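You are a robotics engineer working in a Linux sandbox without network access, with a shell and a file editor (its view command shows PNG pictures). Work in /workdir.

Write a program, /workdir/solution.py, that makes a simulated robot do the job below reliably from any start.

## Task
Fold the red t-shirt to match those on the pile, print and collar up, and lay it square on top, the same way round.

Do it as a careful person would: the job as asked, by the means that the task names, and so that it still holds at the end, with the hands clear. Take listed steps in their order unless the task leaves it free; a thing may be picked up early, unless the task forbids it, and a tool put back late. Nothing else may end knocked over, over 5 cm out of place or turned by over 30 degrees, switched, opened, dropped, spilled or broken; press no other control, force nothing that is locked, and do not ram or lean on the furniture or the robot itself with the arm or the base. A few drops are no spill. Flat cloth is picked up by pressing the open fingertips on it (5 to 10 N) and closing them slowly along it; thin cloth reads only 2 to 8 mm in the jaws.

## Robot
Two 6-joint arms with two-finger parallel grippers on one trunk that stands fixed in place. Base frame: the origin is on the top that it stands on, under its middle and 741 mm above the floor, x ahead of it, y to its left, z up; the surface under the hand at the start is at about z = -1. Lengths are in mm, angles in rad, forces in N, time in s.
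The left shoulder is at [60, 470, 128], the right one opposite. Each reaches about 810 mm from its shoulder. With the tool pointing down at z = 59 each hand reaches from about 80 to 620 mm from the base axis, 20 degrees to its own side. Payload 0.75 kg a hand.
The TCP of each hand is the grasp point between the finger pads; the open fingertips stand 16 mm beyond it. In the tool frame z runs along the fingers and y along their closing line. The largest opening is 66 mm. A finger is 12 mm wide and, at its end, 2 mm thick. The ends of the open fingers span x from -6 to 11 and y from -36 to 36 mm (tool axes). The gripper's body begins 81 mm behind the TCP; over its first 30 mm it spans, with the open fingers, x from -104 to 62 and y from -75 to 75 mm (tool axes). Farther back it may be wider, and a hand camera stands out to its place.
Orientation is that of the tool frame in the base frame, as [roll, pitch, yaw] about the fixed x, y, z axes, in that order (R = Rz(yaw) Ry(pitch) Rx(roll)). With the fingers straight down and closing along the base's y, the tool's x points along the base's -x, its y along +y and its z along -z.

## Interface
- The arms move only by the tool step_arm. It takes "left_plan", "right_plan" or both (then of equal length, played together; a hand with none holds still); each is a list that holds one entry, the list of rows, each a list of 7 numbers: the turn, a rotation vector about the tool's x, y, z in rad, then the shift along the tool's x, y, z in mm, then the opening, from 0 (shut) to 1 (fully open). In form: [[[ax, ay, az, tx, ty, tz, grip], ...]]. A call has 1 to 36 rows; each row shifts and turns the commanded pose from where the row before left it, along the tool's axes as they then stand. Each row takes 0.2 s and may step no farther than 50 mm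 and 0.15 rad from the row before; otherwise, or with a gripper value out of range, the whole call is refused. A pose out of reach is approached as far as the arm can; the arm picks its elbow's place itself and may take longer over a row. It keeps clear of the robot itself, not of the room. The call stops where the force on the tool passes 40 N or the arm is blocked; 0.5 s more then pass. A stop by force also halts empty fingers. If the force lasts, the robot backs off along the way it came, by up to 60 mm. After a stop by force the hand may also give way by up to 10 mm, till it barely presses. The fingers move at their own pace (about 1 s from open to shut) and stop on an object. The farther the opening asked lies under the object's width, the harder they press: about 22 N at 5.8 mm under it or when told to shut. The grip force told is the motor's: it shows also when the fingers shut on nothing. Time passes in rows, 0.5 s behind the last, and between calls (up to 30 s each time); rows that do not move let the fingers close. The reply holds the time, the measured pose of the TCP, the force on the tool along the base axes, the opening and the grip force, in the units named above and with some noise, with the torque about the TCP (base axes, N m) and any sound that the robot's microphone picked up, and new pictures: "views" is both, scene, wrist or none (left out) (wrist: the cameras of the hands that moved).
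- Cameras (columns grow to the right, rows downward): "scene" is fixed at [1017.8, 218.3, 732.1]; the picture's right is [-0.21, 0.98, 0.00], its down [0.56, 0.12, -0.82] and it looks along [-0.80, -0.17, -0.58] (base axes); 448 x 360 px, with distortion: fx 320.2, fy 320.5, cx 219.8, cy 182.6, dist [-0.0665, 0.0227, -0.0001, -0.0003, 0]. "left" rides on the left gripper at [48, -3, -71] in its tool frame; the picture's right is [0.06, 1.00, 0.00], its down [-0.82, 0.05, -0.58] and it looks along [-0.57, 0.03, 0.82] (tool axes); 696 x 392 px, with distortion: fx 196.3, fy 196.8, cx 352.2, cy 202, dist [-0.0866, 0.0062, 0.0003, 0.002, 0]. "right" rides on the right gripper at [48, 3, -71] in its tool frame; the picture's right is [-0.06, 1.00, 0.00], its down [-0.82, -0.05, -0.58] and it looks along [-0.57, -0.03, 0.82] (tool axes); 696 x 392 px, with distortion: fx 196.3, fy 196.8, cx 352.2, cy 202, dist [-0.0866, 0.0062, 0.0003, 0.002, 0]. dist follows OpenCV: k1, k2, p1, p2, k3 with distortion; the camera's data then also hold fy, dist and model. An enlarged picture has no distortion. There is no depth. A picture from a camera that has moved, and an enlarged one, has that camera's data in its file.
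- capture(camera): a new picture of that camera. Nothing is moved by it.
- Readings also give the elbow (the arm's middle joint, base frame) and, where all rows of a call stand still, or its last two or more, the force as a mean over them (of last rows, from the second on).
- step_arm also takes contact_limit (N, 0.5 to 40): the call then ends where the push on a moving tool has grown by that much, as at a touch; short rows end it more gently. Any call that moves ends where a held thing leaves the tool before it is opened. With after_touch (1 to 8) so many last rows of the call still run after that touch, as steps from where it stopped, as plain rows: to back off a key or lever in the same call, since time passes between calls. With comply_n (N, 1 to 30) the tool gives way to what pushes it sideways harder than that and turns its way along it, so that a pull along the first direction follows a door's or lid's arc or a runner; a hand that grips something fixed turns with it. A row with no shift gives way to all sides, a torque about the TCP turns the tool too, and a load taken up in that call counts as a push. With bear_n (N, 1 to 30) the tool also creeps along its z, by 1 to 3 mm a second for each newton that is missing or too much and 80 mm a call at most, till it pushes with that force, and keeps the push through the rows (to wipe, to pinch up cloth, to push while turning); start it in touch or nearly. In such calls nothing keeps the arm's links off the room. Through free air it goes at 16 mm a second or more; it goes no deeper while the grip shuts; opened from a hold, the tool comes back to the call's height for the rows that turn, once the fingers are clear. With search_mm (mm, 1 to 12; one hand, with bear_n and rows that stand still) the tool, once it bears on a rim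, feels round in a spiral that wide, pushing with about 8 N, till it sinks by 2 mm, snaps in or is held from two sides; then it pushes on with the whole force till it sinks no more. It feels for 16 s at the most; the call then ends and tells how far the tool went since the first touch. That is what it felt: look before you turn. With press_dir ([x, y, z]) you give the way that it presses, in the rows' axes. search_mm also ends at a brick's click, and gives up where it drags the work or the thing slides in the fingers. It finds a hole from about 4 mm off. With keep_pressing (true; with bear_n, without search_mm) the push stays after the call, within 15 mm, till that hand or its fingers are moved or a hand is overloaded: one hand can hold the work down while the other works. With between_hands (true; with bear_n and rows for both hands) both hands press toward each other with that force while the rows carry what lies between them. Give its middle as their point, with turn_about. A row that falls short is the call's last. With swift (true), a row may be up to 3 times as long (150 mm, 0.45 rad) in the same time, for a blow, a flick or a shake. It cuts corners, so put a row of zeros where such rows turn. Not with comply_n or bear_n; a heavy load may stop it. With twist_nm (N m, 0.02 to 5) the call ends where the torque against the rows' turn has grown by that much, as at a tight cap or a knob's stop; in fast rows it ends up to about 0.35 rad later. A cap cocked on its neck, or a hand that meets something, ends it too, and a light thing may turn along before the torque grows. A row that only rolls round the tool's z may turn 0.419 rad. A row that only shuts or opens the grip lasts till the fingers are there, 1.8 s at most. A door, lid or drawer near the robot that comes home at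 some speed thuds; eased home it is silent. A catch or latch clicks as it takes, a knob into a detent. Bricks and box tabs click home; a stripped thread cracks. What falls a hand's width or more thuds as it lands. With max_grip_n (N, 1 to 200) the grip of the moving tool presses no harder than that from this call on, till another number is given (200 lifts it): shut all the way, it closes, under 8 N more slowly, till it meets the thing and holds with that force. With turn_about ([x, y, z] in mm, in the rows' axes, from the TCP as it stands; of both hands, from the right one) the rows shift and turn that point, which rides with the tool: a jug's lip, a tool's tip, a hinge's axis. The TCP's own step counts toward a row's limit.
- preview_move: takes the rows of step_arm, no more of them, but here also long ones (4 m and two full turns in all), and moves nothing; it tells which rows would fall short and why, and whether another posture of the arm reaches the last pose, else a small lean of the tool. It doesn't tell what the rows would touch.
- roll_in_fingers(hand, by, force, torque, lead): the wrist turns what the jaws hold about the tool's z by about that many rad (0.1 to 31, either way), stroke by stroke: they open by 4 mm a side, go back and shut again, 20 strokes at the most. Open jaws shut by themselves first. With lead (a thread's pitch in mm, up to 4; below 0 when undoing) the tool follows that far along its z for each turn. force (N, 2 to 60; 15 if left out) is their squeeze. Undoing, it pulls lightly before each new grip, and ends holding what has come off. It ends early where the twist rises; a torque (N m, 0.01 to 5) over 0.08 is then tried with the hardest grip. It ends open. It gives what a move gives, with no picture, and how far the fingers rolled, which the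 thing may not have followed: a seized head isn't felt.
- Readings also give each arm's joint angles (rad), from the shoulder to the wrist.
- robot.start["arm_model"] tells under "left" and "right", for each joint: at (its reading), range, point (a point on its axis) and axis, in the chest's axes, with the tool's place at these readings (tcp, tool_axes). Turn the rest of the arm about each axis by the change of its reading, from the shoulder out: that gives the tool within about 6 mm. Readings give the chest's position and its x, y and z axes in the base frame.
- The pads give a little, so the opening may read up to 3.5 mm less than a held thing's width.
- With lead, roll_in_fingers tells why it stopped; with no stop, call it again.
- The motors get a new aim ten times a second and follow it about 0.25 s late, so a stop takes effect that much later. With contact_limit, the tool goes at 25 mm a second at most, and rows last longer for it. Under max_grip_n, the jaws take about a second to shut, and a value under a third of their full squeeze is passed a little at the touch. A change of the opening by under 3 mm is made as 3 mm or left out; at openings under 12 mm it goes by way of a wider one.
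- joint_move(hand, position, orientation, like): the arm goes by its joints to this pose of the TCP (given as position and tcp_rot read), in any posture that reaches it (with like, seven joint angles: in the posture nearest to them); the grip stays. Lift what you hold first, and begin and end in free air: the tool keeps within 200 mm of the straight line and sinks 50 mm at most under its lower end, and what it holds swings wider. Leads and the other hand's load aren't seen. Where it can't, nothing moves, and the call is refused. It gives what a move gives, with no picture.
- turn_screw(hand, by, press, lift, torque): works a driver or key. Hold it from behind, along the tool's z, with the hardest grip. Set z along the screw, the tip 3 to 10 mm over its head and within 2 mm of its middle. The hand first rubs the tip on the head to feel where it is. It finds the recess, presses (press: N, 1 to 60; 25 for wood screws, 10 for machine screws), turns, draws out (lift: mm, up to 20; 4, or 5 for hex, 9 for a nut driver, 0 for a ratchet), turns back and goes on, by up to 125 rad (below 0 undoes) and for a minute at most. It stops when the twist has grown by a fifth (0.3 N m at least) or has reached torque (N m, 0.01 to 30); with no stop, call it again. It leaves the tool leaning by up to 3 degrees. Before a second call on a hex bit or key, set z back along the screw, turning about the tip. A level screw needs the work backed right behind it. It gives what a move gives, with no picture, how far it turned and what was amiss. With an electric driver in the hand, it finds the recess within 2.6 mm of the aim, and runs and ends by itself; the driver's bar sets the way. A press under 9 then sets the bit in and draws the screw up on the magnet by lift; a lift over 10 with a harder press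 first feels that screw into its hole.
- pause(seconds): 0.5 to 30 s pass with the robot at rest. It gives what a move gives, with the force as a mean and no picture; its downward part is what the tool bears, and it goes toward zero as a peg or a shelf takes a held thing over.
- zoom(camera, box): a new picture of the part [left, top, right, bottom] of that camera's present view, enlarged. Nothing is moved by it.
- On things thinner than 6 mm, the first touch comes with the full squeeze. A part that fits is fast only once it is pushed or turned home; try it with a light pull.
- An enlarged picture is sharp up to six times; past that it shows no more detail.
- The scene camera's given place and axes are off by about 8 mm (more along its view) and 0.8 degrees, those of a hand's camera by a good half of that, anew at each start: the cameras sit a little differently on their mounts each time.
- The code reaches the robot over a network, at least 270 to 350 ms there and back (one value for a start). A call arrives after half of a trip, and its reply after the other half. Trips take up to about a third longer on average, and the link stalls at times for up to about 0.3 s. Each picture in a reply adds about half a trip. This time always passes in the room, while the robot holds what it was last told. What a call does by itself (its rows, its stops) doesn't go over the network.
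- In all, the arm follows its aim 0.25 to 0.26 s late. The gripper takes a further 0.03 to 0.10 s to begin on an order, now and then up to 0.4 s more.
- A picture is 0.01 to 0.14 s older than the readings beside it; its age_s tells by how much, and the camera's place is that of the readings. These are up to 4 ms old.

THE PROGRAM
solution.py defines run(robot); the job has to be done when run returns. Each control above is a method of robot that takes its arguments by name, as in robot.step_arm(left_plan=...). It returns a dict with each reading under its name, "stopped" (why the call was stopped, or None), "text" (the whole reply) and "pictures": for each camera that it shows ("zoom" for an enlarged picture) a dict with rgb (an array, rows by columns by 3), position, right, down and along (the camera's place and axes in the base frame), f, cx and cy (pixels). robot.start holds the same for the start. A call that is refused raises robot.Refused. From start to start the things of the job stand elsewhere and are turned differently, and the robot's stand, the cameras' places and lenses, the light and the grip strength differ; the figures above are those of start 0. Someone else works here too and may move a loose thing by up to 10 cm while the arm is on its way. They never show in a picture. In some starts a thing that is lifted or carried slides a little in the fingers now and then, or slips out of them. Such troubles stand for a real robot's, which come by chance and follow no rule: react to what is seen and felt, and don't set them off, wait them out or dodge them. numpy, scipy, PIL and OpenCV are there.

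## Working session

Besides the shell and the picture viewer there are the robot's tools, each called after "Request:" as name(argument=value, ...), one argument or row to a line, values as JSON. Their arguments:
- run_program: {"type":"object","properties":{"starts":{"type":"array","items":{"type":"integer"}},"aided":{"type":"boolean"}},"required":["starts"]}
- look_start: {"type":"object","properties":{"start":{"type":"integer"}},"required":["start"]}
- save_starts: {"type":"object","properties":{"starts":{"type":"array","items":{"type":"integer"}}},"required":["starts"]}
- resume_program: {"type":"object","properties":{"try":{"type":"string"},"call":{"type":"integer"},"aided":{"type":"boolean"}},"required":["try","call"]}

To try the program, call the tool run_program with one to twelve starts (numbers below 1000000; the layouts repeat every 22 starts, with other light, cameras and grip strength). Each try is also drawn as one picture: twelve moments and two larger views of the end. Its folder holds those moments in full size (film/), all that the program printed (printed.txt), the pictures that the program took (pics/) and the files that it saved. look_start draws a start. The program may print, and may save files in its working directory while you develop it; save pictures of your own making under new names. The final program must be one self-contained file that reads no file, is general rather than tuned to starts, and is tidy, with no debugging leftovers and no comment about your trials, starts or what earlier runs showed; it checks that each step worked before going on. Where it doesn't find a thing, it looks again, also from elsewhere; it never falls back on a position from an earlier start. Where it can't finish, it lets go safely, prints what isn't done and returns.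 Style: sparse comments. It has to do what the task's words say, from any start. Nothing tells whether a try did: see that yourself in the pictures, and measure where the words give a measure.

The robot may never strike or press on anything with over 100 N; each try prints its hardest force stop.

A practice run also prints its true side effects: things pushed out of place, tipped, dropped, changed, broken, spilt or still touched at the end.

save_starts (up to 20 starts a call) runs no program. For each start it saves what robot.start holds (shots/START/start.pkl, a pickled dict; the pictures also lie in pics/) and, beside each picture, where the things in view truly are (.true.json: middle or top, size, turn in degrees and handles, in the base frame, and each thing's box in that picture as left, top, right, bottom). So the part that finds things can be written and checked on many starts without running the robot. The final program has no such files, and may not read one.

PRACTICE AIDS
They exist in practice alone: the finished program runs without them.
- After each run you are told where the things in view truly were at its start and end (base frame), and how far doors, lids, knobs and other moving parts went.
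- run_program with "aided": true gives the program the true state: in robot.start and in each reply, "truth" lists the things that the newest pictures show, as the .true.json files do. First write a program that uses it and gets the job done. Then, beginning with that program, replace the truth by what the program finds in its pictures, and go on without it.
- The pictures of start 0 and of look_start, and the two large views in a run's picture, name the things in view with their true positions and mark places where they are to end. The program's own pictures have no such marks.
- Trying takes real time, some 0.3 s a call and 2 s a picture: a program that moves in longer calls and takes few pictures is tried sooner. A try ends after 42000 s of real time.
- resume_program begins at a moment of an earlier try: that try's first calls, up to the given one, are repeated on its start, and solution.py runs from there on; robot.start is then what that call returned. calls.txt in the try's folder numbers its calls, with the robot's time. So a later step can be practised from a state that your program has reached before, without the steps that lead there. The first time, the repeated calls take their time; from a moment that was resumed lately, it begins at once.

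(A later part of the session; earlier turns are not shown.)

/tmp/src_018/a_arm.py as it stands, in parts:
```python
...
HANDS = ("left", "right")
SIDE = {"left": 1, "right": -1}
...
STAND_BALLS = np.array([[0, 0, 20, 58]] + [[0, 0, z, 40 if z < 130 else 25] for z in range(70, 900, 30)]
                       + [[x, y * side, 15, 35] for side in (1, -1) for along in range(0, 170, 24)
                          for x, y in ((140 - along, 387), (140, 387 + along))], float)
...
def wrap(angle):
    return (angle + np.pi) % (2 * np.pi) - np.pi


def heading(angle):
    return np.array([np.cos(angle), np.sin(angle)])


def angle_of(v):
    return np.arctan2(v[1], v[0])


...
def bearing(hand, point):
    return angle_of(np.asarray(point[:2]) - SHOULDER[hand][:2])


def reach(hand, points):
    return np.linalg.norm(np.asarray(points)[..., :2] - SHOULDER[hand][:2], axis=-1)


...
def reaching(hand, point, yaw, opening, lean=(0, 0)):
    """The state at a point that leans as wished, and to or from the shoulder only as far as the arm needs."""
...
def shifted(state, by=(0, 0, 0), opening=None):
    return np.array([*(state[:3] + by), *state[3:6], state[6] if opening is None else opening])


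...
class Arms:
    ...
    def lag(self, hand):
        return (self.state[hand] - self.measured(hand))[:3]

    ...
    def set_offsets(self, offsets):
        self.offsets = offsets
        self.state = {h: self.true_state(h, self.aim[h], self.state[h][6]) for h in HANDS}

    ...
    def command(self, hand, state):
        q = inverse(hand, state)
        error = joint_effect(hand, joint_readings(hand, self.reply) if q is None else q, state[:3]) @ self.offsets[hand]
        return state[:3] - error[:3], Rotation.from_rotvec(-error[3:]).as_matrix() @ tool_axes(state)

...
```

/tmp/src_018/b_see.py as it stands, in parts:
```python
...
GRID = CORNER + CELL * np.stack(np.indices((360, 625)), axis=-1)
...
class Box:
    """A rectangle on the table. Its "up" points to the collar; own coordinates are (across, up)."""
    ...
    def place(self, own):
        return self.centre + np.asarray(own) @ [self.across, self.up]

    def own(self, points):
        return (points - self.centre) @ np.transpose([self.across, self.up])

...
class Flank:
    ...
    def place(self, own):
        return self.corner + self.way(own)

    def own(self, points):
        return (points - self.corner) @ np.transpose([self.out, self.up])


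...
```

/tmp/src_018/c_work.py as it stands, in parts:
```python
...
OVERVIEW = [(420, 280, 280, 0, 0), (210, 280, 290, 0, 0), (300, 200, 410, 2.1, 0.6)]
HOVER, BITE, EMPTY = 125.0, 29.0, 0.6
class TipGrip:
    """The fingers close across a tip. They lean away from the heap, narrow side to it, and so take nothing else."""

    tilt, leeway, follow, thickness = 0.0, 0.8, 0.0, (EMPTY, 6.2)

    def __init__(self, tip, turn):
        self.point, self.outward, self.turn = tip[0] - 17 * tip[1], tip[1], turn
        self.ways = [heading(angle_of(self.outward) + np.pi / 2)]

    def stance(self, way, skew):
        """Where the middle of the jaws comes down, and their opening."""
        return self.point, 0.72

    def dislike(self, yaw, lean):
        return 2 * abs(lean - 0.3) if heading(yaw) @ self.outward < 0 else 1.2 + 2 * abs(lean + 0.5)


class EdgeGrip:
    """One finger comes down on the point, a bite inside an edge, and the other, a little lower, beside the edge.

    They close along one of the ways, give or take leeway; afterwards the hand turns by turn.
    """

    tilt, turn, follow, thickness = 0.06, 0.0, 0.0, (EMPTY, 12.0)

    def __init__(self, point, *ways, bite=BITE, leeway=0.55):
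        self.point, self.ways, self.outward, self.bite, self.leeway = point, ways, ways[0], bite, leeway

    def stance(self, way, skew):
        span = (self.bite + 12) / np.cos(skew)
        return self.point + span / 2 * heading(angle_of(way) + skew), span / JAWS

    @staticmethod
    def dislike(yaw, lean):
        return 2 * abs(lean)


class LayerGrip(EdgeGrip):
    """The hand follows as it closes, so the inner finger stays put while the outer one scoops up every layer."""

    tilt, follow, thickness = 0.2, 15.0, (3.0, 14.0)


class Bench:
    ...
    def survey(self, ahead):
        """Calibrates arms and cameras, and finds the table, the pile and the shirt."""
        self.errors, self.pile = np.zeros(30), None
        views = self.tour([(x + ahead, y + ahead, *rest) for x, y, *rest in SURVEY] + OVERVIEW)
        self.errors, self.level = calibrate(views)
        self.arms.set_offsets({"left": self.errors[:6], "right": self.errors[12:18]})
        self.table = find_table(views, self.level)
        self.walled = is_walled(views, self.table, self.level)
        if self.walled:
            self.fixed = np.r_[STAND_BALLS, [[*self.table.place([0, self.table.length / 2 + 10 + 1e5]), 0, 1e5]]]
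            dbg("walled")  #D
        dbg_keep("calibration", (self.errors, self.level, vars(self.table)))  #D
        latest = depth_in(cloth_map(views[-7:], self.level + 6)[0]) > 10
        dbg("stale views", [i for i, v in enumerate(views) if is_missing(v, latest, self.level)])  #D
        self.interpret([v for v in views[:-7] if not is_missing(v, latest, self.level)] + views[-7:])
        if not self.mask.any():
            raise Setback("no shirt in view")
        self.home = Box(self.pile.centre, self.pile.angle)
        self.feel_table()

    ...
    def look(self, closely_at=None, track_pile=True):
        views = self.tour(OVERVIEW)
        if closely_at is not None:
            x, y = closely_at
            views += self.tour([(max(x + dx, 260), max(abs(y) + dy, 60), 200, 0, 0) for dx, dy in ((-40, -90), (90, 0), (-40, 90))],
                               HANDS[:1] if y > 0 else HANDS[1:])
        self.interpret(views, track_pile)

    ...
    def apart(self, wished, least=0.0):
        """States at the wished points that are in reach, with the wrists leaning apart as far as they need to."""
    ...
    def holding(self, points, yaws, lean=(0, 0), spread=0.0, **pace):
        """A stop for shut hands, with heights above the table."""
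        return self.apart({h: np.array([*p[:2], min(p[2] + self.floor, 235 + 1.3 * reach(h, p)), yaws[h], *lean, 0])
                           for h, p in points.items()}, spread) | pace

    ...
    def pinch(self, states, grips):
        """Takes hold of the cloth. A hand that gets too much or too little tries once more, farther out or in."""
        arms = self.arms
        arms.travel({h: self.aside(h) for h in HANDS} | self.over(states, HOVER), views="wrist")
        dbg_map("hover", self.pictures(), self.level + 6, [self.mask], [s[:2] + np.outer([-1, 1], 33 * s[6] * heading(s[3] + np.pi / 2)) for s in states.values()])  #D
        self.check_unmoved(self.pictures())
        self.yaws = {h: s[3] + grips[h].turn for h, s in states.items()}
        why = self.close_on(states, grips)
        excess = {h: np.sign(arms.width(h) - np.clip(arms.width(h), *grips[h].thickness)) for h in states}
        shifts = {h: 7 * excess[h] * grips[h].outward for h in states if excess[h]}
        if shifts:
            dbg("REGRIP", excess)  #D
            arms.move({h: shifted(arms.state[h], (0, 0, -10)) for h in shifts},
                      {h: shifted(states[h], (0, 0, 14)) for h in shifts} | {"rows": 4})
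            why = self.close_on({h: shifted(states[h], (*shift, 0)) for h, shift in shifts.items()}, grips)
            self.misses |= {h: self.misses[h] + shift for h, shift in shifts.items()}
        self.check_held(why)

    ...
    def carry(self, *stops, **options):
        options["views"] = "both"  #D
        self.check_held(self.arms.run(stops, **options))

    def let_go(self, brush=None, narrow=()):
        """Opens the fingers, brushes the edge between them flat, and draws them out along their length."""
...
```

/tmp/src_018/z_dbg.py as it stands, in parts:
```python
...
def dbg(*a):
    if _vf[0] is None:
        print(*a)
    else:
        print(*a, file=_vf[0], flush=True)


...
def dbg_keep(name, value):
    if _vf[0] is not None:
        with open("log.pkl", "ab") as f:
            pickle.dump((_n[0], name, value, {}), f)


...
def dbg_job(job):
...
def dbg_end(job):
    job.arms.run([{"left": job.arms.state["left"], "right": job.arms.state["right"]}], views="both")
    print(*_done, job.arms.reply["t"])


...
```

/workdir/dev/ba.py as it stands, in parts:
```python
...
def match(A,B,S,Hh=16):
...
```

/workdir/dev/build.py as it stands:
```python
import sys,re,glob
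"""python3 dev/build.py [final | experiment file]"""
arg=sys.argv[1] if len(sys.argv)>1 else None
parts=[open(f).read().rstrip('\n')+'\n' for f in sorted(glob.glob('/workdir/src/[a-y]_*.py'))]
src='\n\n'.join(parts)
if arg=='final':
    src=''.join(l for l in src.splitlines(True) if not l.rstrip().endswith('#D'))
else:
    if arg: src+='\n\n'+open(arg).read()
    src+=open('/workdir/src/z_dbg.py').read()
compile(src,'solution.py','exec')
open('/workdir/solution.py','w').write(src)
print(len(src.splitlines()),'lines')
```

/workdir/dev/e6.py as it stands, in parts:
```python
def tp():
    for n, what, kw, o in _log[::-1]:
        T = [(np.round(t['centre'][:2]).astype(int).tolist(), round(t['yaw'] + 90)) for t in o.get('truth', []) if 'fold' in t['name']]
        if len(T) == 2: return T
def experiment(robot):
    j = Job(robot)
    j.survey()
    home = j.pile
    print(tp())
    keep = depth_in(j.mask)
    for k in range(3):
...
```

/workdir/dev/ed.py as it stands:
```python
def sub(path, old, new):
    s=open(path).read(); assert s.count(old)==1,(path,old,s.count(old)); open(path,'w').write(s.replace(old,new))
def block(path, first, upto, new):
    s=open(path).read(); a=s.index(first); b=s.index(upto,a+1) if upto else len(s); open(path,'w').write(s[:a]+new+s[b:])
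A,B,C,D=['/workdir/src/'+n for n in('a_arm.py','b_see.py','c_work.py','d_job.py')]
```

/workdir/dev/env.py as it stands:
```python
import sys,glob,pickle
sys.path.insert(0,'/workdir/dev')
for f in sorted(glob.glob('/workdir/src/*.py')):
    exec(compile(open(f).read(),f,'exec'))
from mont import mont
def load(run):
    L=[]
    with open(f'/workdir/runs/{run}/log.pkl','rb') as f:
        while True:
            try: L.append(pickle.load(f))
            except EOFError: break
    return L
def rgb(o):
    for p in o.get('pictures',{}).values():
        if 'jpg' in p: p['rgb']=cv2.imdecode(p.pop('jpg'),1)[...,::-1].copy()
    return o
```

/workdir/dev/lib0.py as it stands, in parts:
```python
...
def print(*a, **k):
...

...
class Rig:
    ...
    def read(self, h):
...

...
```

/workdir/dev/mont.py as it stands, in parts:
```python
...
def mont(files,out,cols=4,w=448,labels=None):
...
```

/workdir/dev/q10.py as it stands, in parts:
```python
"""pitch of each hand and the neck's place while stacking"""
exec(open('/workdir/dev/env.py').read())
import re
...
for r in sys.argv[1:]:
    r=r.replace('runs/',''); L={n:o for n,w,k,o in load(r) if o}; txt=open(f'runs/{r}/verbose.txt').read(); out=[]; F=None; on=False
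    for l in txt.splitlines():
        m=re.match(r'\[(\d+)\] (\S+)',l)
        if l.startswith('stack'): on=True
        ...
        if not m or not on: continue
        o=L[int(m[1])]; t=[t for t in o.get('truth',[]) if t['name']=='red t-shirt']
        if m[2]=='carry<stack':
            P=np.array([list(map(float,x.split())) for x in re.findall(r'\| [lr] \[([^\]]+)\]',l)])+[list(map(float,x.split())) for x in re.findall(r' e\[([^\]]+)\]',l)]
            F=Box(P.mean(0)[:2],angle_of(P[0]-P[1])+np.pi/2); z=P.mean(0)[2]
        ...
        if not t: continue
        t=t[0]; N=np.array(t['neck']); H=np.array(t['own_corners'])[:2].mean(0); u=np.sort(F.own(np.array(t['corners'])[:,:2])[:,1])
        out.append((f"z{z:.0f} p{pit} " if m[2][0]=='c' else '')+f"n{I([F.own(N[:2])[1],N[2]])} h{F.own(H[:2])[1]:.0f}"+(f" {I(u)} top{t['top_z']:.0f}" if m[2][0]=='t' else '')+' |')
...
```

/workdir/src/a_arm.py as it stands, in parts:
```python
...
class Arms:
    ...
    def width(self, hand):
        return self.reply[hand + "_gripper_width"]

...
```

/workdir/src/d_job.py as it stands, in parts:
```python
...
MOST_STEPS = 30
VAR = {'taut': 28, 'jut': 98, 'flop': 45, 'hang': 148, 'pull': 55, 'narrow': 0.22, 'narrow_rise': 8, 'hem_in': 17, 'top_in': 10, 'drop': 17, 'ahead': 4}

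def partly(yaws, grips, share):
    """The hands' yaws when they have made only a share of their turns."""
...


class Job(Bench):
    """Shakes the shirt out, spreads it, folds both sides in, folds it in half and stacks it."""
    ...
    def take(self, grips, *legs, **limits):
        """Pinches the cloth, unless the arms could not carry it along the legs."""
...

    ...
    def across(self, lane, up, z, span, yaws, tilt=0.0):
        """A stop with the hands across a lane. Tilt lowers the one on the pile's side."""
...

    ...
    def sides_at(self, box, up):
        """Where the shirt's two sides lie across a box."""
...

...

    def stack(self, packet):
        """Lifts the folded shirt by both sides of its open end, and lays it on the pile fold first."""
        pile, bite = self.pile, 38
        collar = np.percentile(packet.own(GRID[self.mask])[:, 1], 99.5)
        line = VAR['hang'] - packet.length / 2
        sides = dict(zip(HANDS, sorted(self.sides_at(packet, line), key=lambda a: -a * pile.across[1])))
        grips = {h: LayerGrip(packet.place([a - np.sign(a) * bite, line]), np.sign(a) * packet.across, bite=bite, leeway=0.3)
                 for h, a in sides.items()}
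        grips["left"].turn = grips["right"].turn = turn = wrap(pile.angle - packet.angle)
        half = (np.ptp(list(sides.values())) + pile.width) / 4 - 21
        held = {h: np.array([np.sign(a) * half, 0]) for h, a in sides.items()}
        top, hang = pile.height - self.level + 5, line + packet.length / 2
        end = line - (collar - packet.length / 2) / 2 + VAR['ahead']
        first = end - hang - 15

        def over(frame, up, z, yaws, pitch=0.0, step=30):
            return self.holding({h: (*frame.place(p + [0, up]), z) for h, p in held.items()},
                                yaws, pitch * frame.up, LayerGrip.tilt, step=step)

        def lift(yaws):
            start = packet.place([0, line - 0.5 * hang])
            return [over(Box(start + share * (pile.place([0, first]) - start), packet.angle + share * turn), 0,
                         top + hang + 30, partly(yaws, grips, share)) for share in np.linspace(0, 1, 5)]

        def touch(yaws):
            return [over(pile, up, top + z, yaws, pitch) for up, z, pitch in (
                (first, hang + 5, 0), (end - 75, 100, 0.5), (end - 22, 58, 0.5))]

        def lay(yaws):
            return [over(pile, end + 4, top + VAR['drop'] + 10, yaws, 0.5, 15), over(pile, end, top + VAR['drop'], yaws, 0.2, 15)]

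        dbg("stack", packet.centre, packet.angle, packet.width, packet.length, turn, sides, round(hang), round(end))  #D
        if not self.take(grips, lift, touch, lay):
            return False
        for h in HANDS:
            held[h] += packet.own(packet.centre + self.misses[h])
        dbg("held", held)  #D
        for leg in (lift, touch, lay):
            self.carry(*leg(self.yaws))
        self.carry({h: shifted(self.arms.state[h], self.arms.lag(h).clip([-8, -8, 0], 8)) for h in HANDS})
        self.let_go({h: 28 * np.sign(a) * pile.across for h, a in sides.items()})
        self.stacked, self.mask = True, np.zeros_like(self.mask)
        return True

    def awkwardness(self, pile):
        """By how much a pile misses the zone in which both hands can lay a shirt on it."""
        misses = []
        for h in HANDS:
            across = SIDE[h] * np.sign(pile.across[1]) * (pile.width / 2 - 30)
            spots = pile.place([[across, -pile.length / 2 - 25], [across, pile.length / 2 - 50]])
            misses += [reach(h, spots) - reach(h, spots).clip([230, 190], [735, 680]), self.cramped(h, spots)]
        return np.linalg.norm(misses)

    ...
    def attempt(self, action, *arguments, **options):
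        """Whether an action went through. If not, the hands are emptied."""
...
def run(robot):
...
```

```bash
cd /workdir && cat > dev/q11.py <<'E'
"""true extents of the packet before and after stacking, against the grip line"""
exec(open('/workdir/dev/env.py').read())
import re
I=lambda a:str(np.round(a).astype(int).tolist()).replace(' ','')
for r in sys.argv[1:]:
    r=r.replace('runs/',''); L={n:o for n,w,k,o in load(r) if o}; txt=open(f'runs/{r}/verbose.txt').read(); out=[]; F=None; on=False; last=None
    def show(t,F):
        N=np.array(t['neck']); O=F.own(np.array(t['own_corners'])[:,:2])[:,1]; u=np.sort(F.own(np.array(t['corners'])[:,:2])[:,1])
        out.append(f"n{I([F.own(N[:2])[1],N[2]])} hem{I(O[:2])} sl{I(O[2:])} c{I(u)} top{t['top_z']:.0f} |")
    for l in txt.splitlines():
        m=re.match(r'\[(\d+)\] (\S+)',l)
        if l.startswith('stack'): on=True; first=True; out.append('L'+l.split('] ')[1].split()[2][:3])
        if not m: continue
        o=L[int(m[1])]; t=[t for t in o.get('truth',[]) if t['name']=='red t-shirt']
        if t: last=t[0]
        if not on: continue
        if m[2] in('carry<stack','close_on<pinch'):
            P=np.array([list(map(float,x.split())) for x in re.findall(r'\| [lr] \[([^\]]+)\]',l)])+[list(map(float,x.split())) for x in re.findall(r' e\[([^\]]+)\]',l)]
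            if len(P)<2: continue
            F=Box(P.mean(0)[:2],angle_of(P[0]-P[1])+np.pi/2)
            if first: show(last,F); first=False; F=None
        elif F is not None and m[2].startswith('tour') and t: show(last,F); F=None; on=False
    if out: print(r[:3],r[9:],*out)
E
python3 dev/q11.py runs/021_* runs/017_*
```

```text
021 661 L237 n[85,-1] hem[39,28] sl[21,-29] c[-146,-138,75,97] top40 | n[72,41] hem[41,21] sl[22,-28] c[-138,-136,69,93] top79 |
021 663 L254 n[106,-7] hem[35,37] sl[-11,-30] c[-147,-143,87,92] top37 | n[26,34] hem[31,-73] sl[-95,-28] c[-148,-144,16,90] top81 |
021 664 L247 n[101,-2] hem[36,44] sl[-12,0] c[-138,-136,96,104] top31 | n[64,38] hem[41,37] sl[-17,2] c[-146,-127,73,74] top81 |
021 667 L258 n[111,-3] hem[41,32] sl[-39,-41] c[-148,-136,101,103] top39 | n[8,39] hem[18,-131] sl[-86,-36] c[-163,-159,37,55] top81 |
021 671 L238 n[91,-5] hem[40,39] sl[-15,-12] c[-148,-134,86,90] top35 | n[70,36] hem[47,40] sl[-14,-11] c[-145,-121,76,79] top81 |
021 672 L248 n[102,-6] hem[36,41] sl[12,-25] c[-146,-144,91,102] top31 | n[53,35] hem[44,38] sl[19,-19] c[-143,-141,69,82] top85 |
021 678 L248 n[103,0] hem[42,31] sl[6,-18] c[-141,-141,93,99] top34 | n[54,42] hem[42,27] sl[5,-19] c[-145,-136,73,81] top78 |
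021 680 L254 n[108,-8] hem[44,29] sl[-1,-12] c[-144,-138,96,104] top27 | n[63,33] hem[54,33] sl[15,-5] c[-132,-130,85,93] top83 |
017 552 L215 n[83,-4] hem[64,49] sl[-8,-36] c[-138,-135,72,82] top37 | n[73,38] hem[69,40] sl[-12,-35] c[-134,-133,80,83] top78 |
017 555 L239 n[82,1] hem[35,22] sl[9,-36] c[-158,-156,69,89] top42 | n[58,41] hem[35,11] sl[8,-41] c[-161,-149,46,75] top86 |
017 558 L241 n[72,-4] hem[22,27] sl[-28,-40] c[-167,-160,64,73] top32 | n[52,37] hem[28,22] sl[-29,-40] c[-166,-149,61,78] top76 |
017 559 L234 n[-85,0] hem[-10,-31] sl[6,-66] c[-90,-62,140,148] top50 | n[-61,41] hem[80,-9] sl[70,-12] c[-84,-8,120,150] top86 |
017 563 L240 n[-87,7] hem[-25,-30] sl[67,33] c[-77,-70,149,155] top47 | n[-81,41] hem[-24,-26] sl[76,26] c[-75,-66,148,161] top85 |
017 564 L237 n[73,1] hem[25,31] sl[-18,-74] c[-158,-155,65,84] top39 | n[47,48] hem[20,13] sl[-31,-83] c[-171,-143,59,73] top77 |
017 565 L233 n[88,2] hem[50,39] sl[-29,-113] c[-142,-135,84,86] top36 | n[79,34] hem[53,37] sl[-34,-123] c[-144,-134,83,84] top74 |
017 566 L245 n[84,-1] hem[28,19] sl[-35,-51] c[-166,-149,64,78] top34 | n[65,43] hem[29,19] sl[-36,-58] c[-168,-145,66,77] top73 |
017 567 L228 n[79,-6] hem[59,16] sl[14,-92] c[-148,-130,78,84] top50 | n[71,38] hem[56,13] sl[12,-89] c[-144,-134,74,79] top86 |
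017 569 L230 n[84,-4] hem[43,43] sl[-7,7] c[-144,-138,86,92] top37 | n[78,38] hem[45,38] sl[-11,11] c[-143,-133,80,93] top80 |
017 571 L221 n[77,2] hem[62,55] sl[-20,-29] c[-141,-135,60,78] top42 | n[74,41] hem[58,45] sl[-27,-32] c[-140,-136,62,67] top83 |
```

```bash
cd /workdir && cat > dev/q12.py <<'E'
"""stack grips: widths, forces, hem corners across"""
exec(open('/workdir/dev/env.py').read())
import re
I=lambda a:str(np.round(a).astype(int).tolist()).replace(' ','')
for r in sys.argv[1:]:
    r=r.replace('runs/',''); txt=open(f'runs/{r}/verbose.txt').read(); out=[]; on=False; last=None
    if '\nstack' not in txt: continue
    L={n:o for n,w,k,o in load(r) if o}
    for l in txt.splitlines():
        m=re.match(r'\[(\d+)\] (\S+)',l)
        if l.startswith('stack'):
            on=True; k=0; v=[float(x) for x in re.findall(r'-?\d+\.\d+',l)]; B=Box(v[:2],v[2]); O=B.own(np.array(last['own_corners'])[:,:2])
            s=np.sign(v[6]); hem=sorted(O[:2,0]*s,reverse=True)
            out.append(f"inset l{v[6]*s-hem[0]:.0f} r{hem[1]-v[7]*s:.0f} hemz{I(np.array(last['own_corners'])[:2,2])}")
        if not m: continue
        o=L[int(m[1])]; t=[t for t in o.get('truth',[]) if t['name']=='red t-shirt']
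        if t: last=t[0]
        if not on: continue
        if m[2]=='close_on<pinch':
            k+=1
            if k%3==2: out.append('Fz'+I([o[h+'_force'][2] for h in HANDS])+' ez'+I([float(x.split()[2]) for x in re.findall(r' e\[([^\]]+)\]',l)]))
            if k%3==0: out.append('w'+str([o[h+'_gripper_width'] for h in HANDS]))
        if m[2]=='carry<stack': w=[o[h+'_gripper_width'] for h in HANDS]
        if m[2]=='let_go<stack': out.append('-> '+str(w)); on=False
    if out: print(r[:3],r[9:],*out)
E
python3 dev/q12.py runs/021_* runs/017_* runs/016_*
```

```text
021 661 inset l77 r58 hemz[7,4] Fz[15,15] ez[5,5] w[6.6, 6.4] -> [6.4, 6.2]
021 663 inset l78 r64 hemz[1,-4] Fz[19,10] ez[15,4] w[3.9, 7.1] -> [3.6, 6.9]
021 664 inset l76 r57 hemz[3,2] Fz[12,18] ez[0,11] w[5.5, 6.1] -> [5.2, 6.1]
021 667 inset l80 r76 hemz[7,2] Fz[16,13] ez[9,5] w[3.5, 7.0] -> [3.5, 7.4]
021 671 inset l47 r68 hemz[1,1] Fz[16,7] ez[14,11] w[5.8, 6.7] -> [5.5, 6.7]
021 672 inset l61 r70 hemz[2,-2] Fz[14,13] ez[5,6] w[4.9, 6.8] -> [4.9, 6.5]
021 678 inset l70 r62 hemz[8,7] Fz[15,12] ez[7,5] w[4.2, 7.0] -> [4.2, 7.0]
021 680 inset l68 r59 hemz[-1,-2] Fz[20,13] ez[11,6] w[6.8, 7.6] -> [6.5, 7.2]
017 552 inset l67 r60 hemz[7,0] Fz[20,13] ez[13,5] w[6.0, 7.2] -> [4.8, 7.2]
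017 555 inset l79 r50 hemz[7,4] Fz[16,14] ez[5,11] w[5.9, 6.6] -> [5.9, 6.3]
017 558 inset l58 r71 hemz[10,0] Fz[16,14] ez[9,7] w[6.2, 6.3] -> [6.2, 6.2]
017 559 inset l114 r44 hemz[12,7] Fz[11,16] ez[9,10] w[4.0, 7.3] -> [4.0, 6.8]
017 563 inset l60 r57 hemz[3,6] Fz[8,15] ez[8,12] w[6.4, 6.3] -> [6.2, 5.4]
017 564 inset l55 r72 hemz[12,6] Fz[18,16] ez[8,6] w[5.6, 6.2] -> [5.6, 5.9]
017 565 inset l42 r83 hemz[7,3] Fz[17,16] ez[9,9] w[4.8, 4.4] -> [4.4, 3.7]
017 566 inset l71 r74 hemz[6,5] Fz[16,14] ez[7,8] w[5.0, 6.9] -> [4.6, 6.6]
017 567 inset l17 r8 hemz[1,-4] Fz[14,16] ez[7,8] w[4.8, 7.3] -> [4.4, 7.3]
017 569 inset l64 r66 hemz[3,3] Fz[21,9] ez[21,7] w[5.5, 7.3] -> [5.2, 7.3]
017 571 inset l74 r68 hemz[10,13] Fz[13,15] ez[5,7] w[4.7, 6.8] -> [4.7, 6.8]
016 440 inset l83 r50 hemz[13,5]
016 444 inset l102 r40 hemz[10,2]
016 447 inset l93 r40 hemz[6,8]
016 449 inset l76 r34 hemz[6,6]
016 451 inset l75 r57 hemz[1,2]
016 452 inset l77 r58 hemz[10,13]
016 453 inset l79 r34 hemz[0,0]
016 460 inset l82 r53 hemz[9,14]
```

```bash
cd /workdir && cp -r src /tmp/src_021 && python3 - <<'E'
exec(open('dev/ed.py').read())
sub(C,'''    tilt, follow, thickness = 0.2, 15.0, (3.0, 14.0)
''','''    tilt, follow, thickness, nudge = 0.2, 17.0, (4.6, 14.0), 10.0

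    def dislike(self, yaw, lean):
        return 2 * np.linalg.norm(lean * heading(yaw) - self.lean)
''')
sub(C,"tilt, leeway, follow, thickness = 0.0, 0.8, 0.0, (EMPTY, 6.2)","tilt, leeway, follow, thickness, nudge = 0.0, 0.8, 0.0, (EMPTY, 6.2), 7.0")
sub(C,"tilt, turn, follow, thickness = 0.06, 0.0, 0.0, (EMPTY, 12.0)","tilt, turn, follow, thickness, nudge = 0.06, 0.0, 0.0, (EMPTY, 12.0), 7.0")
sub(C,"shifts = {h: 7 * excess[h]","shifts = {h: grips[h].nudge * excess[h]")
sub(D,"pile, bite = self.pile, 38","pile, bite = self.pile, 42")
sub(D,'''        half = (np.ptp(list(sides.values())) + pile.width) / 4 - 21
''','''        pitches = dict(zip(self.hands, (0, VAR['pre'])))
        for h in HANDS:
            grips[h].lean = pitches[h] * packet.up
        half = (np.ptp(list(sides.values())) + pile.width) / 4 - 24
''')
sub(D,"yaws, pitch * frame.up, LayerGrip.tilt, step=step)","yaws, {h: (pitches[h] + pitch) * frame.up for h in HANDS}, LayerGrip.tilt, step=step)")
sub(D,"(first, hang + 5, 0), (end - 75, 100, 0.5), (end - 22, 58, 0.5))]","(first, hang + 5, 0.3), (end - 75, 105, VAR['pitch']), (end - 22, 62, VAR['pitch']), (end + 3, VAR['low'], VAR['pitch']))]")
sub(D,"return [over(pile, end + 4, top + VAR['drop'] + 10, yaws, 0.5, 15), over(pile, end, top + VAR['drop'], yaws, 0.2, 15)]",
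      "return [over(pile, end + 2, top + 25, yaws, 0.55, 15), over(pile, end - VAR['back'], top + VAR['drop'], yaws, 0.15, 15)]")
sub(D,"'hang': 148","'hang': 155, 'pre': -0.3, 'pitch': 0.82, 'low': 38, 'back': 2")
sub(C,'''        return self.apart({h: np.array([*p[:2], min(p[2] + self.floor, 235 + 1.3 * reach(h, p)), yaws[h], *lean, 0])''',
'''        leans = lean if isinstance(lean, dict) else dict.fromkeys(points, lean)
        return self.apart({h: np.array([*p[:2], min(p[2] + self.floor, 235 + 1.3 * reach(h, p)), yaws[h], *leans[h], 0])''')
E
cat > dev/res.py <<'E'
"""python3 dev/res.py run call folds 'VAR dict' [steps] : writes dev/e6.py, which goes on from the end of that look, and builds it"""
exec(open('/workdir/dev/env.py').read())
import re,subprocess
r,call,folds,var=sys.argv[1],int(sys.argv[2]),int(sys.argv[3]),sys.argv[4]; steps=int(sys.argv[5]) if len(sys.argv)>5 else 1
L=load(r); err,level,table=[l[2] for l in L if l[1]=='calibration'][0]; txt=open(f'runs/{r}/verbose.txt').read()
felt=np.mean([float(x) for x in re.findall(r'float64\((-?[\d.]+)\)',re.search(r'^felt.*',txt,re.M)[0])])
rest=txt[txt.index(f'\nlook {call} '):]
num=lambda s:[float(x) for x in re.findall(r'-?\d+\.?\d*',s)]
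pile=num(rest.split('\n')[1].split('pile')[1]); home=num(re.search(r'^look.*',txt,re.M)[0].split('pile')[1])
way=np.radians(num(re.search(r'^box.*',rest,re.M)[0])[3]) if folds>=0 else None
open('dev/e6.py','w').write(f'''
VAR.update({var})


def experiment(robot):
    job = Job(robot)
    dbg_job(job)
    job.errors, job.level = np.array({np.round(err,5).tolist()}), {level}
    job.floor = job.level + {felt}
    job.arms.set_offsets({{"left": job.errors[:6], "right": job.errors[12:18]}})
    job.table = Box({table['centre'].tolist()}, {table['angle']}, {table['width']}, {table['length']})
    job.walled = {'walled' in txt}
    if job.walled:
        job.fixed = np.r_[STAND_BALLS, [[*job.table.place([0, job.table.length / 2 + 10 + 1e5]), 0, 1e5]]]
    dbg_keep("calibration", (job.errors, job.level, vars(job.table)))
    dbg("felt", np.float64({felt}).__repr__())
    x, y, z, yaw, lean = OVERVIEW[2]
    for h in HANDS:
        p = [x, y * SIDE[h], z]
        job.arms.state[h] = reaching(h, p, yaw * SIDE[h], 1, lean * heading(bearing(h, p)))
        job.arms.aim[h] = job.arms.command(h, job.arms.state[h])
    job.pile = Box({pile[:2]}, np.radians({pile[2]}), {pile[3]}, {pile[4]})
    job.pile.height = job.level + {pile[5]}
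    job.home = Box({home[:2]}, np.radians({home[2]}))
    job.collar_way, job.folds, job.leniency = {way}, {max(folds,0)}, VAR.get("leniency", 2)
    job.look()
    for i in range({steps}):
        job.attempt(job.next_step)
        if job.stacked:
            break
        job.attempt(job.look)
    dbg_end(job)
''')
subprocess.run('python3 dev/build.py dev/e6.py',shell=True)
E
grep -n "^look" runs/021_start663/verbose.txt | cut -c1-100; python3 dev/res.py 021_start663 73 3 '{}'
```

```text
16:look 11 area 28287.5 pile [400. 348.] -159.0 204 222 38 [  0. -58.]
35:look 25 area 109506.25 pile [399. 348.] -158.0 206 222 38 [ -1. -58.]
48:look 35 area 144031.25 pile [399. 349.] -158.0 207 221 38 [ -2. -58.]
62:look 45 area 137612.5 pile [399. 348.] -158.0 207 222 38 [ -2. -58.]
76:look 54 area 93125.0 pile [399. 348.] -158.0 207 221 38 [ -2. -58.]
92:look 64 area 52918.75 pile [399. 349.] -158.0 207 223 38 [ -1. -58.]
104:look 73 area 53143.75 pile [419. 204.] -192.0 204 221 38 [ -3. -58.]
124:look 89 area 0.0 pile [419. 204.] -192.0 204 221 38 [ -3. -58.]
134:look 97 area 0.0 pile [419. 204.] -192.0 204 221 70 [ -3. -58.]
145:look 106 area 0.0 pile [437. 349.] -156.0 216 208 70 [ -3. -64.]
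155:look 115 area 0.0 pile [407. 339.] -160.0 219 206 70 [ -7. -62.]
Traceback (most recent call last):
  File "/workdir/dev/res.py", line 10, in <module>
    way=np.radians(num(re.search(r'^box.*',rest,re.M)[0])[3]) if folds>=0 else None
                       ~~~~~~~~~~~~~~~~~~~~~~~~~~~~~~^^^
TypeError: 'NoneType' object is not subscriptable
```

```bash
cd /workdir && python3 - <<'E'
exec(open('dev/ed.py').read())
sub('dev/res.py',"way=np.radians(num(re.search(r'^box.*',rest,re.M)[0])[3]) if folds>=0 else None",
"nxt=re.search(r'^(box|stack).*',rest,re.M); way=None if folds<0 else np.radians(num(nxt[0])[3]) if nxt[1]=='box' else num(nxt[0])[2]")
E
python3 dev/res.py 021_start663 73 3 '{}'; sed -n 72,75p runs/021_start663/calls.txt
```

```text
1759 lines
72 289.1 s step_arm
73 290.9 s step_arm
74 300.9 s step_arm
75 302.6 s step_arm
```

Request:
resume_program(
  try="021_start663",
  call=73,
  aided=true,
)

```text
start 663: the program ran to its end; ended at 372 s after 23 calls; force stops 0; side effects: js pile was pushed out of place; picture: runs/022_start663/film.png
truly, at the start (base frame, mm): red t-shirt middle [319.0, -258.0, 21.0], its own corners (two of the hem, then the upper outer ends) [[399.0, -271.0, -7.0], [328.0, -229.0, -4.0], [323.0, -172.0, -8.0], [383.0, -342.0, -8.0]], the middle of its top edge [219.0, -244.0, 1.0], 18% lying open; folded red t-shirt middle [402.0, 345.0, 23.0], turned 113.0 degrees; folded red t-shirt middle [394.0, 337.0, 2.0], turned 111.0 degrees
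truly, at the end (base frame, mm): red t-shirt middle [424.0, 201.0, 47.0], its own corners (two of the hem, then the upper outer ends) [[338.0, 169.0, 46.0], [367.0, 243.0, 43.0], [396.0, 192.0, 38.0], [405.0, 120.0, 48.0]], the middle of its top edge [313.0, 218.0, 35.0], 28% lying open; folded red t-shirt middle [420.0, 201.0, 23.0], turned 79.0 degrees; folded red t-shirt middle [411.0, 217.0, 2.0], turned 77.0 degrees
stack 371.3
real 1865 s
```

```bash
cd /workdir; cut -c1-200 runs/022_start663/verbose.txt | grep -v "tour<" ; python3 dev/q10.py runs/022_*; python3 dev/q11.py runs/022_*; cat dev/ends.py
```

```text
felt np.float64(-2.45)
RESYNC left [ 309.1371017    80.76084085 -127.92498754]
look 3 area 53500.0 pile [419. 203.] -192.0 206 221 38 [ -3. -57.]
box 3 [214. -63.] 286.0 214 257 ink 11781.25 far {'corner': [76.72, 33.79], 'angle': 4.97, 'width': 211.54, 'length': 263.46, 'whole': 0.0}
tidy 3 [ 0.19  0.39  0.45 -0.27  0.32]
stack [213.71266591 -62.50252205] 4.999175563383174 213.56356851116868 256.63634115564406 -2.0670224200327 {'left': np.float64(107.97824982929795), 'right': np.float64(-108.51755484660372)} 155 28
plan 0.48 0 [] {'left': [132.08, -114.4, -9.0, -1.28, 0.22, -0.04, 0.82], 'right': [310.96, -61.64, -9.0, 1.86, -0.28, 0.23, 0.82]}
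[4] pinch<take t=313.8 real=1362 rows=28 | l [ 132 -114  116] e[0 5 1] F[-1  8 -1] w54.0 | r [311 -62 116] e[-1 -5 -6] F[-5 -6  0] w53.5
[5] close_on<pinch t=316.1 real=1368 rows=4 | l [ 132 -114   10] e[2 1 7] F[ 1 -1  3] w54.0 | r [311 -62  10] e[ 3 -3 -1] F[1 1 2] w53.5
[6] close_on<pinch t=318.0 real=1392 rows=5 | l [ 131 -115  -15] e[ 3  0 16] F[-1  2 18] w53.3 | r [309 -60  -7] e[ 5 -3  4] F[ 0 -2 11] w53.2
[7] close_on<pinch t=321.1 real=1438 rows=11 | l [ 147 -110   12] e[-1  4 -8] F[-1  4 -1] w4.3 | r [293 -65  20] e[  1  -4 -14] F[ 3  4 -1] w7.6
REGRIP {'left': np.float64(-1.0), 'right': np.float64(0.0)}
[8] pinch<take t=323.0 real=1464 rows=5 | l [ 132 -114    5] e[3 2 1] F[ 0 13  0] w54.0
[9] close_on<pinch t=324.4 real=1481 rows=3 | l [ 142 -112   10] e[-1  1 -3] F[ 0 -8  1] w54.0
[10] close_on<pinch t=326.3 real=1503 rows=5 | l [ 142 -112  -10] e[ 0  1 11] F[-2  1 16] w53.5
[11] close_on<pinch t=329.3 real=1548 rows=11 | l [ 158 -108   17] e[  0   5 -10] F[ 0  1 -3] w6.2
held {'left': array([71.63208542,  0.09456438]), 'right': array([-84.58911244,   1.60236394])}
[12] carry<stack t=336.2 real=1656 rows=28 | l [573 244 219] e[-2  0  8] F[-1  0 -1] w5.3 | r [539  92 219] e[  1  -2 -10] F[-8 -9 -2] w7.4
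[13] carry<stack t=340.0 real=1719 rows=12 | l [403 280  72] e[ 3 -2  2] F[ 7 -3 -1] w5.2 | r [369 128  72] e[  4  -4 -10] F[-8 -9 -1] w7.3
[14] carry<stack t=342.6 real=1765 rows=6 | l [408 279  51] e[ 1 -2  2] F[ 6 -2 -1] w5.2 | r [374 127  51] e[-2 -1 -8] F[-5 -8  2] w7.3
[15] carry<stack t=344.1 real=1794 rows=1 | l [408 281  51] e[ 0 -3  2] F[ 6 -5 -2] w5.2 | r [376 127  59] e[ -1  -2 -10] F[ -6 -12  -1] w7.3
[16] let_go<stack t=347.5 real=1840 rows=10 | l [421 315 189] e[-1 -2 -3] F[ 1  0 -3] w29.3 | r [358  84 197] e[  2  -3 -26] F[ 0 -1 -3] w29.3
look 22 area 0.0 pile [419. 203.] -192.0 206 221 38 [ -3. -57.]
TOP [ 3. -3.] 209 226 4.0 64.0 [12. 43.] [ 6. 12.  4.  6.]
[23] dbg_end<experiment t=371.3 real=1865 rows=1 | l [379 293 200] e[ 1 -2  2] F[ 7 -4  3] w64.3 | r [ 300 -200  410] e[-5  2 -5] F[-2 -3 -4] w64.5
022_start663 z218 p[-0.27, -0.79] n[60,135] h21 | z68 p[0.79, 0.49] n[63,36] h37 | z48 p[0.13, -0.17] n[78,35] h38 | z51 p[0.13, -0.18] n[79,35] h38 | n[80,35] h39 [-140,-135,68,92] top81 | 
     TOP [ 3. -3.] 209 226 4.0 64.0 [12. 43.] [ 6. 12.  4.  6.]
022 663 L256 n[101,-7] hem[31,33] sl[-16,-35] c[-151,-149,82,88] top37 | n[80,35] hem[45,33] sl[-6,-30] c[-140,-135,68,92] top81 |
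"""python3 dev/ends.py run cols width starts.. : packet before the stack and the pile after it"""
exec(open('/workdir/dev/env.py').read())
import re
ims=[];labs=[]
def crop(f,c,r=170):
    im=cv2.copyMakeBorder(cv2.imread(f),200,200,200,200,cv2.BORDER_CONSTANT); i,j=((np.array(c)-CORNER)/CELL*2).astype(int)+200; k=int(r/CELL*2)
    return im[i-k:i+k,j-k:j+k]
for s in sys.argv[4:]:
    d=f'/workdir/runs/{int(sys.argv[1]):03d}_start{s}'; txt=open(d+'/verbose.txt').read()
    n=None
    for l in txt.splitlines():
        m=re.match(r'look (\d+) .*pile \[ *([-\d.]+) +([-\d.]+)',l)
        if m: n,p=int(m[1]),(float(m[2]),float(m[3]))
        m=re.match(r'stack \[ *([-\d.]+) +([-\d.]+)',l)
        if m and not os.environ.get('NOP'): ims.append(crop(f'{d}/m{n:03d}_look.jpg',(float(m[1]),float(m[2])))); labs.append(f'{s} {n}')
        if l.startswith('TOP'): ims.append(crop(f'{d}/m{n:03d}_end.jpg',p)); labs.append(f'{s} {n} end'); print(s,l)
mont(ims,'/workdir/pics/a.png',int(sys.argv[2]),int(sys.argv[3]),labs)
```

```bash
cd /workdir && ls runs/022_start663/film | tail -4; python3 - <<'E'
exec(open('/workdir/dev/env.py').read())
L={n:o for n,w,k,o in load('022_start663') if o}
ims=[]
for n,c in ((13,'scene'),(14,'scene'),(17,'right'),(19,'right'),(20,'left'),(21,'left'),(22,'left'),(18,'left'),(13,'right')):
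    im=rgb(L[n])['pictures'][c]['rgb'][...,::-1]
    if c=='scene': im=im[220:360,170:420]
    ims.append(im.copy())
mont(ims,'pics/a.png',3,560)
E
```

```text
08_291s.png
09_336s.png
10_360s.png
11_372s.png
```

View /workdir/pics/a.png

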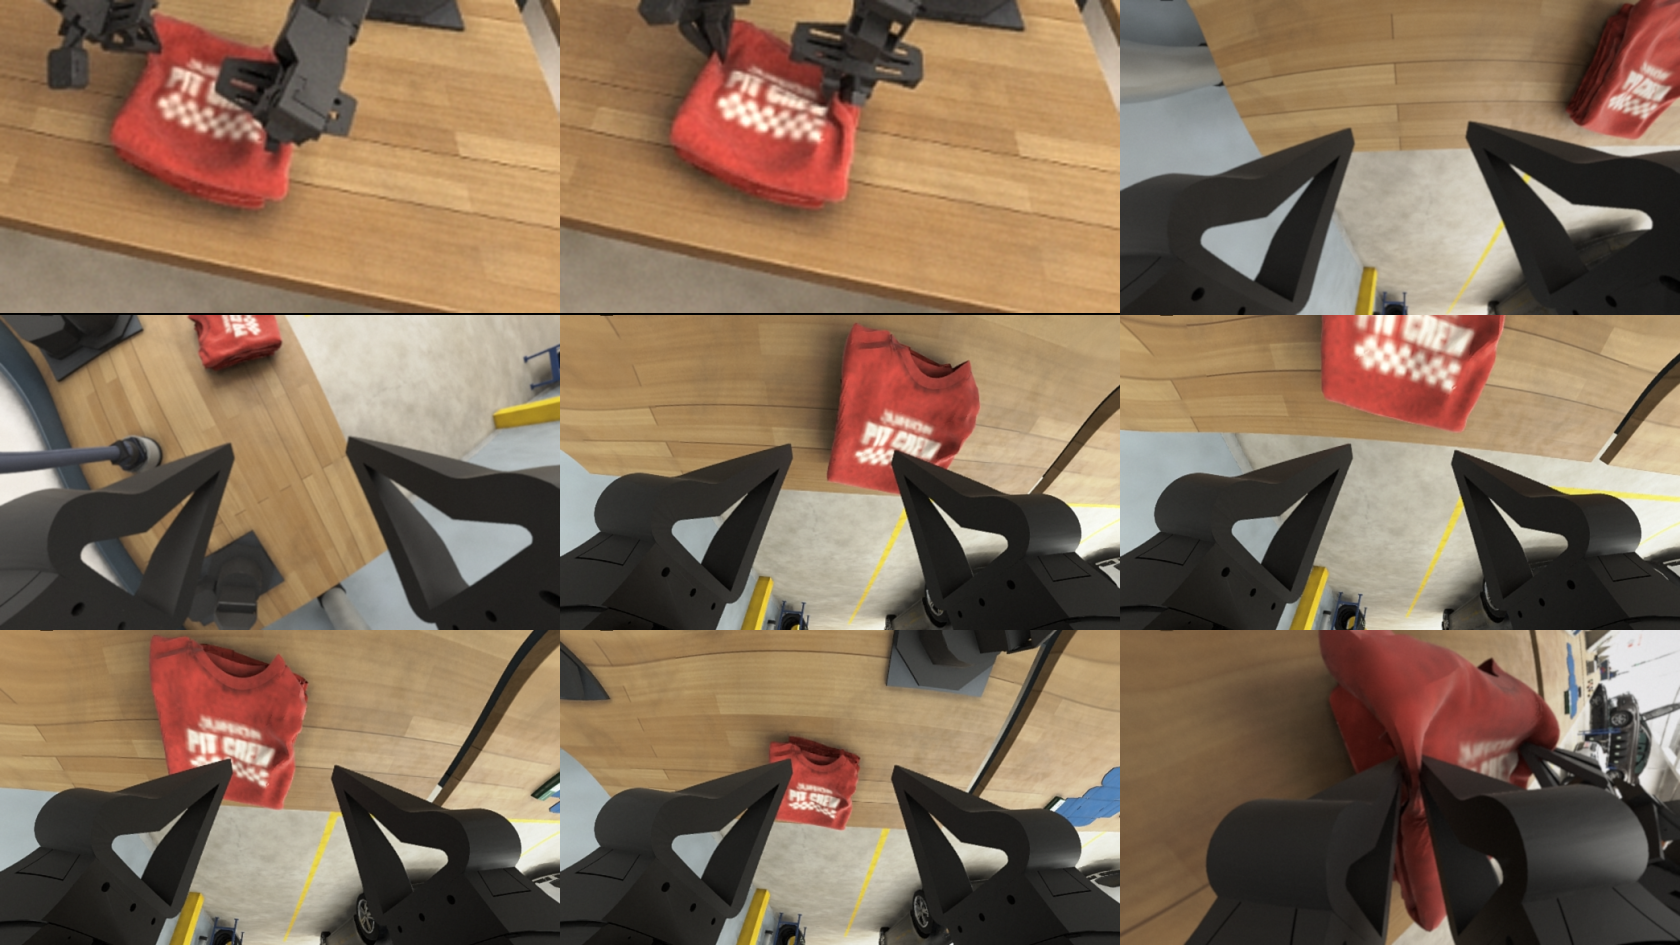

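```bash
cd /workdir && cp -r src /tmp/src_022 && python3 - <<'E'
exec(open('dev/ed.py').read())
block(D,"    def stack(self, packet):","    def awkwardness(self, pile):",'''    def stack(self, packet):
        """Lifts the folded shirt by both sides, near its stiff folded end, and lays it on the pile collar first."""
        pile, bite = self.pile, 42
        collar = np.percentile(packet.own(GRID[self.mask])[:, 1], 99.5)
        line = VAR['hang'] - packet.length / 2
        sides = dict(zip(HANDS, sorted(self.sides_at(packet, line), key=lambda a: -a * pile.across[1])))
        grips = {h: LayerGrip(packet.place([a - np.sign(a) * bite, line]), np.sign(a) * packet.across, bite=bite, leeway=0.3)
                 for h, a in sides.items()}
        grips["left"].turn = grips["right"].turn = turn = wrap(pile.angle - packet.angle)
        half = (np.ptp(list(sides.values())) + pile.width) / 4 - 24
        held = {h: np.array([np.sign(a) * half, 0]) for h, a in sides.items()}
        top, hang = pile.height - self.level + 5, collar - line
        end = line - (collar - packet.length / 2) / 2 + VAR['ahead']
        first = end + hang - 25

        def over(frame, up, z, yaws, pitch=0.0, step=30):
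            return self.holding({h: (*frame.place(p + [0, up]), z) for h, p in held.items()},
                                yaws, -pitch * frame.up, LayerGrip.tilt, step=step)

        def lift(yaws):
            start = packet.place([0, line + 0.25 * hang])
            return [over(Box(start + share * (pile.place([0, first]) - start), packet.angle + share * turn), 0,
                         top + hang + 20, partly(yaws, grips, share)) for share in np.linspace(0, 1, 5)]

        def touch(yaws):
            return [over(pile, up, top + z, yaws, pitch) for up, z, pitch in (
                (first, hang - 15, 0), (end + 65, 95, 0.3), (end + 20, 55, 0.3))]

        def lay(yaws):
            return [over(pile, end - 2, top + 28, yaws, 0.3, 15), over(pile, end, top + VAR['drop'], yaws, 0.1, 15)]

        dbg("stack", packet.centre, packet.angle, packet.width, packet.length, turn, sides, round(hang), round(end))  #D
        if not self.take(grips, lift, touch, lay):
            return False
        for h in HANDS:
            held[h] += packet.own(packet.centre + self.misses[h])
        dbg("held", held)  #D
        for leg in (lift, touch, lay):
            self.carry(*leg(self.yaws))
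        self.carry({h: shifted(self.arms.state[h], self.arms.lag(h).clip([-8, -8, 0], 8)) for h in HANDS})
        self.let_go({h: 28 * np.sign(a) * pile.across for h, a in sides.items()})
        self.stacked, self.mask = True, np.zeros_like(self.mask)
        return True

''')
sub(D,"'hang': 155, 'pre': -0.3, 'pitch': 0.82, 'low': 38, 'back': 2","'hang': 80")
sub(D,"'ahead': 4","'ahead': 0")
sub(C,'''

    def dislike(self, yaw, lean):
        return 2 * np.linalg.norm(lean * heading(yaw) - self.lean)
''','\n')
sub(C,'''        leans = lean if isinstance(lean, dict) else dict.fromkeys(points, lean)
''','')
sub(C,"yaws[h], *leans[h], 0]","yaws[h], *lean, 0]")
sub('dev/res.py','''        job.arms.state[h] = reaching(h, p, yaw * SIDE[h], 1, lean * heading(bearing(h, p)))
        job.arms.aim[h] = job.arms.command(h, job.arms.state[h])
''','''        p = {ends}[h]
        job.arms.state[h] = reaching(h, p, yaw * SIDE[h], 1, lean * heading(bearing(h, p))) if p[2] > 400 else reaching(h, p, 0, 1)
        job.arms.aim[h] = job.arms.command(h, job.arms.state[h])
''')
sub('dev/res.py',"open('dev/e6.py','w')","ends={h:num(re.findall(r'\\| '+h[0]+r' \\[([^\\]]+)\\]',txt[:txt.index(f'\\nlook {call} ')])[-1]) for h in HANDS}; print(ends)\nopen('dev/e6.py','w')")
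E
python3 dev/res.py 021_start663 73 3 '{}'
```

```text
1753 lines
{'left': [364.0, 292.0, 200.0], 'right': [300.0, -200.0, 410.0]}
```

Request:
resume_program(
  try="021_start663",
  call=73,
  aided=true,
)

```text
start 663: the program ran to its end; ended at 373 s after 24 calls; force stops 0; side effects: js pile was pushed out of place; picture: runs/023_start663/film.png
truly, at the start (base frame, mm): red t-shirt middle [319.0, -258.0, 21.0], its own corners (two of the hem, then the upper outer ends) [[399.0, -271.0, -7.0], [328.0, -229.0, -4.0], [323.0, -172.0, -8.0], [383.0, -342.0, -8.0]], the middle of its top edge [219.0, -244.0, 1.0], 18% lying open; folded red t-shirt middle [402.0, 345.0, 23.0], turned 113.0 degrees; folded red t-shirt middle [394.0, 337.0, 2.0], turned 111.0 degrees
truly, at the end (base frame, mm): red t-shirt middle [434.0, 192.0, 46.0], its own corners (two of the hem, then the upper outer ends) [[351.0, 161.0, 46.0], [379.0, 254.0, 48.0], [397.0, 190.0, 39.0], [409.0, 109.0, 46.0]], the middle of its top edge [299.0, 227.0, 32.0], 31% lying open; folded red t-shirt middle [420.0, 200.0, 23.0], turned 79.0 degrees; folded red t-shirt middle [411.0, 216.0, 2.0], turned 77.0 degrees
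stack 372.7
real 493 s
```

```bash
cd /workdir; cut -c1-200 runs/023_start663/verbose.txt | grep -E "carry|REGRIP|RESY|SETB|no plan|Trace" ; python3 dev/q10.py runs/023_*; python3 dev/q11.py runs/023_*; cat > dev/fin.py <<'E'
"""python3 dev/fin.py run : the stack's carries and the looks after it"""
exec(open('/workdir/dev/env.py').read())
import re
r=sys.argv[1]; L={n:o for n,w,k,o in load(r) if o}; txt=open(f'runs/{r}/verbose.txt').read()
c=[int(x) for x in re.findall(r'^\[(\d+)\] carry<stack',txt,re.M)][-4]
ims=[]
for n,cam in ((c,'scene'),(c,'left'),(c,'right'),(c+1,'scene'),(c+5,'right'),(c+7,'right'),(c+8,'left'),(c+9,'left'),(c+10,'left')):
    im=rgb(L[n])['pictures'][cam]['rgb'][...,::-1]
    if cam=='scene': im=im[190:360,140:440]
    ims.append(im.copy())
mont(ims,'pics/a.png',3,560)
E
python3 dev/fin.py 023_start663
```

```text
REGRIP {'left': np.float64(-1.0), 'right': np.float64(0.0)}
[13] carry<stack t=338.6 real=315 rows=26 | l [330 297 234] e[-2  0 -1] F[-4  1 -3] w5.5 | r [296 148 234] e[  0  -2 -13] F[ -4 -10  -2] w6.9
[14] carry<stack t=341.7 real=363 rows=9 | l [461 266  89] e[-6 -3 -1] F[-4  2 -1] w5.5 | r [427 117  89] e[ 2 -3 -7] F[-1 -1  2] w6.9
[15] carry<stack t=344.2 real=402 rows=5 | l [480 262  51] e[-2 -3 -1] F[-6  2  1] w5.5 | r [447 113  51] e[ 2 -5 -5] F[ -7 -10   1] w6.9
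[16] carry<stack t=345.7 real=427 rows=1 | l [482 265  52] e[-3 -6 -1] F[-7  2  0] w5.5 | r [444 118  56] e[ 5 -7 -9] F[ -7 -12   1] w6.9
023_start663 z227 p[-0.02, -0.05] n[52,90] h37 | z85 p[-0.31, -0.42] n[153,15] h88 | z48 p[-0.12, -0.24] n[170,33] h100 | z49 p[-0.12, -0.23] n[170,33] h101 | n[170,32] h101 [-82,-70,137,165] top75 | 
     TOP [-3. -9.] 214 231 1.0 64.0 [-0. 34.] [ 9.  3. 14. -2.]
023 663 L254 n[174,-7] hem[105,105] sl[58,41] c[-81,-71,156,159] top37 | n[170,32] hem[106,97] sl[67,39] c[-82,-70,137,165] top75 |
```

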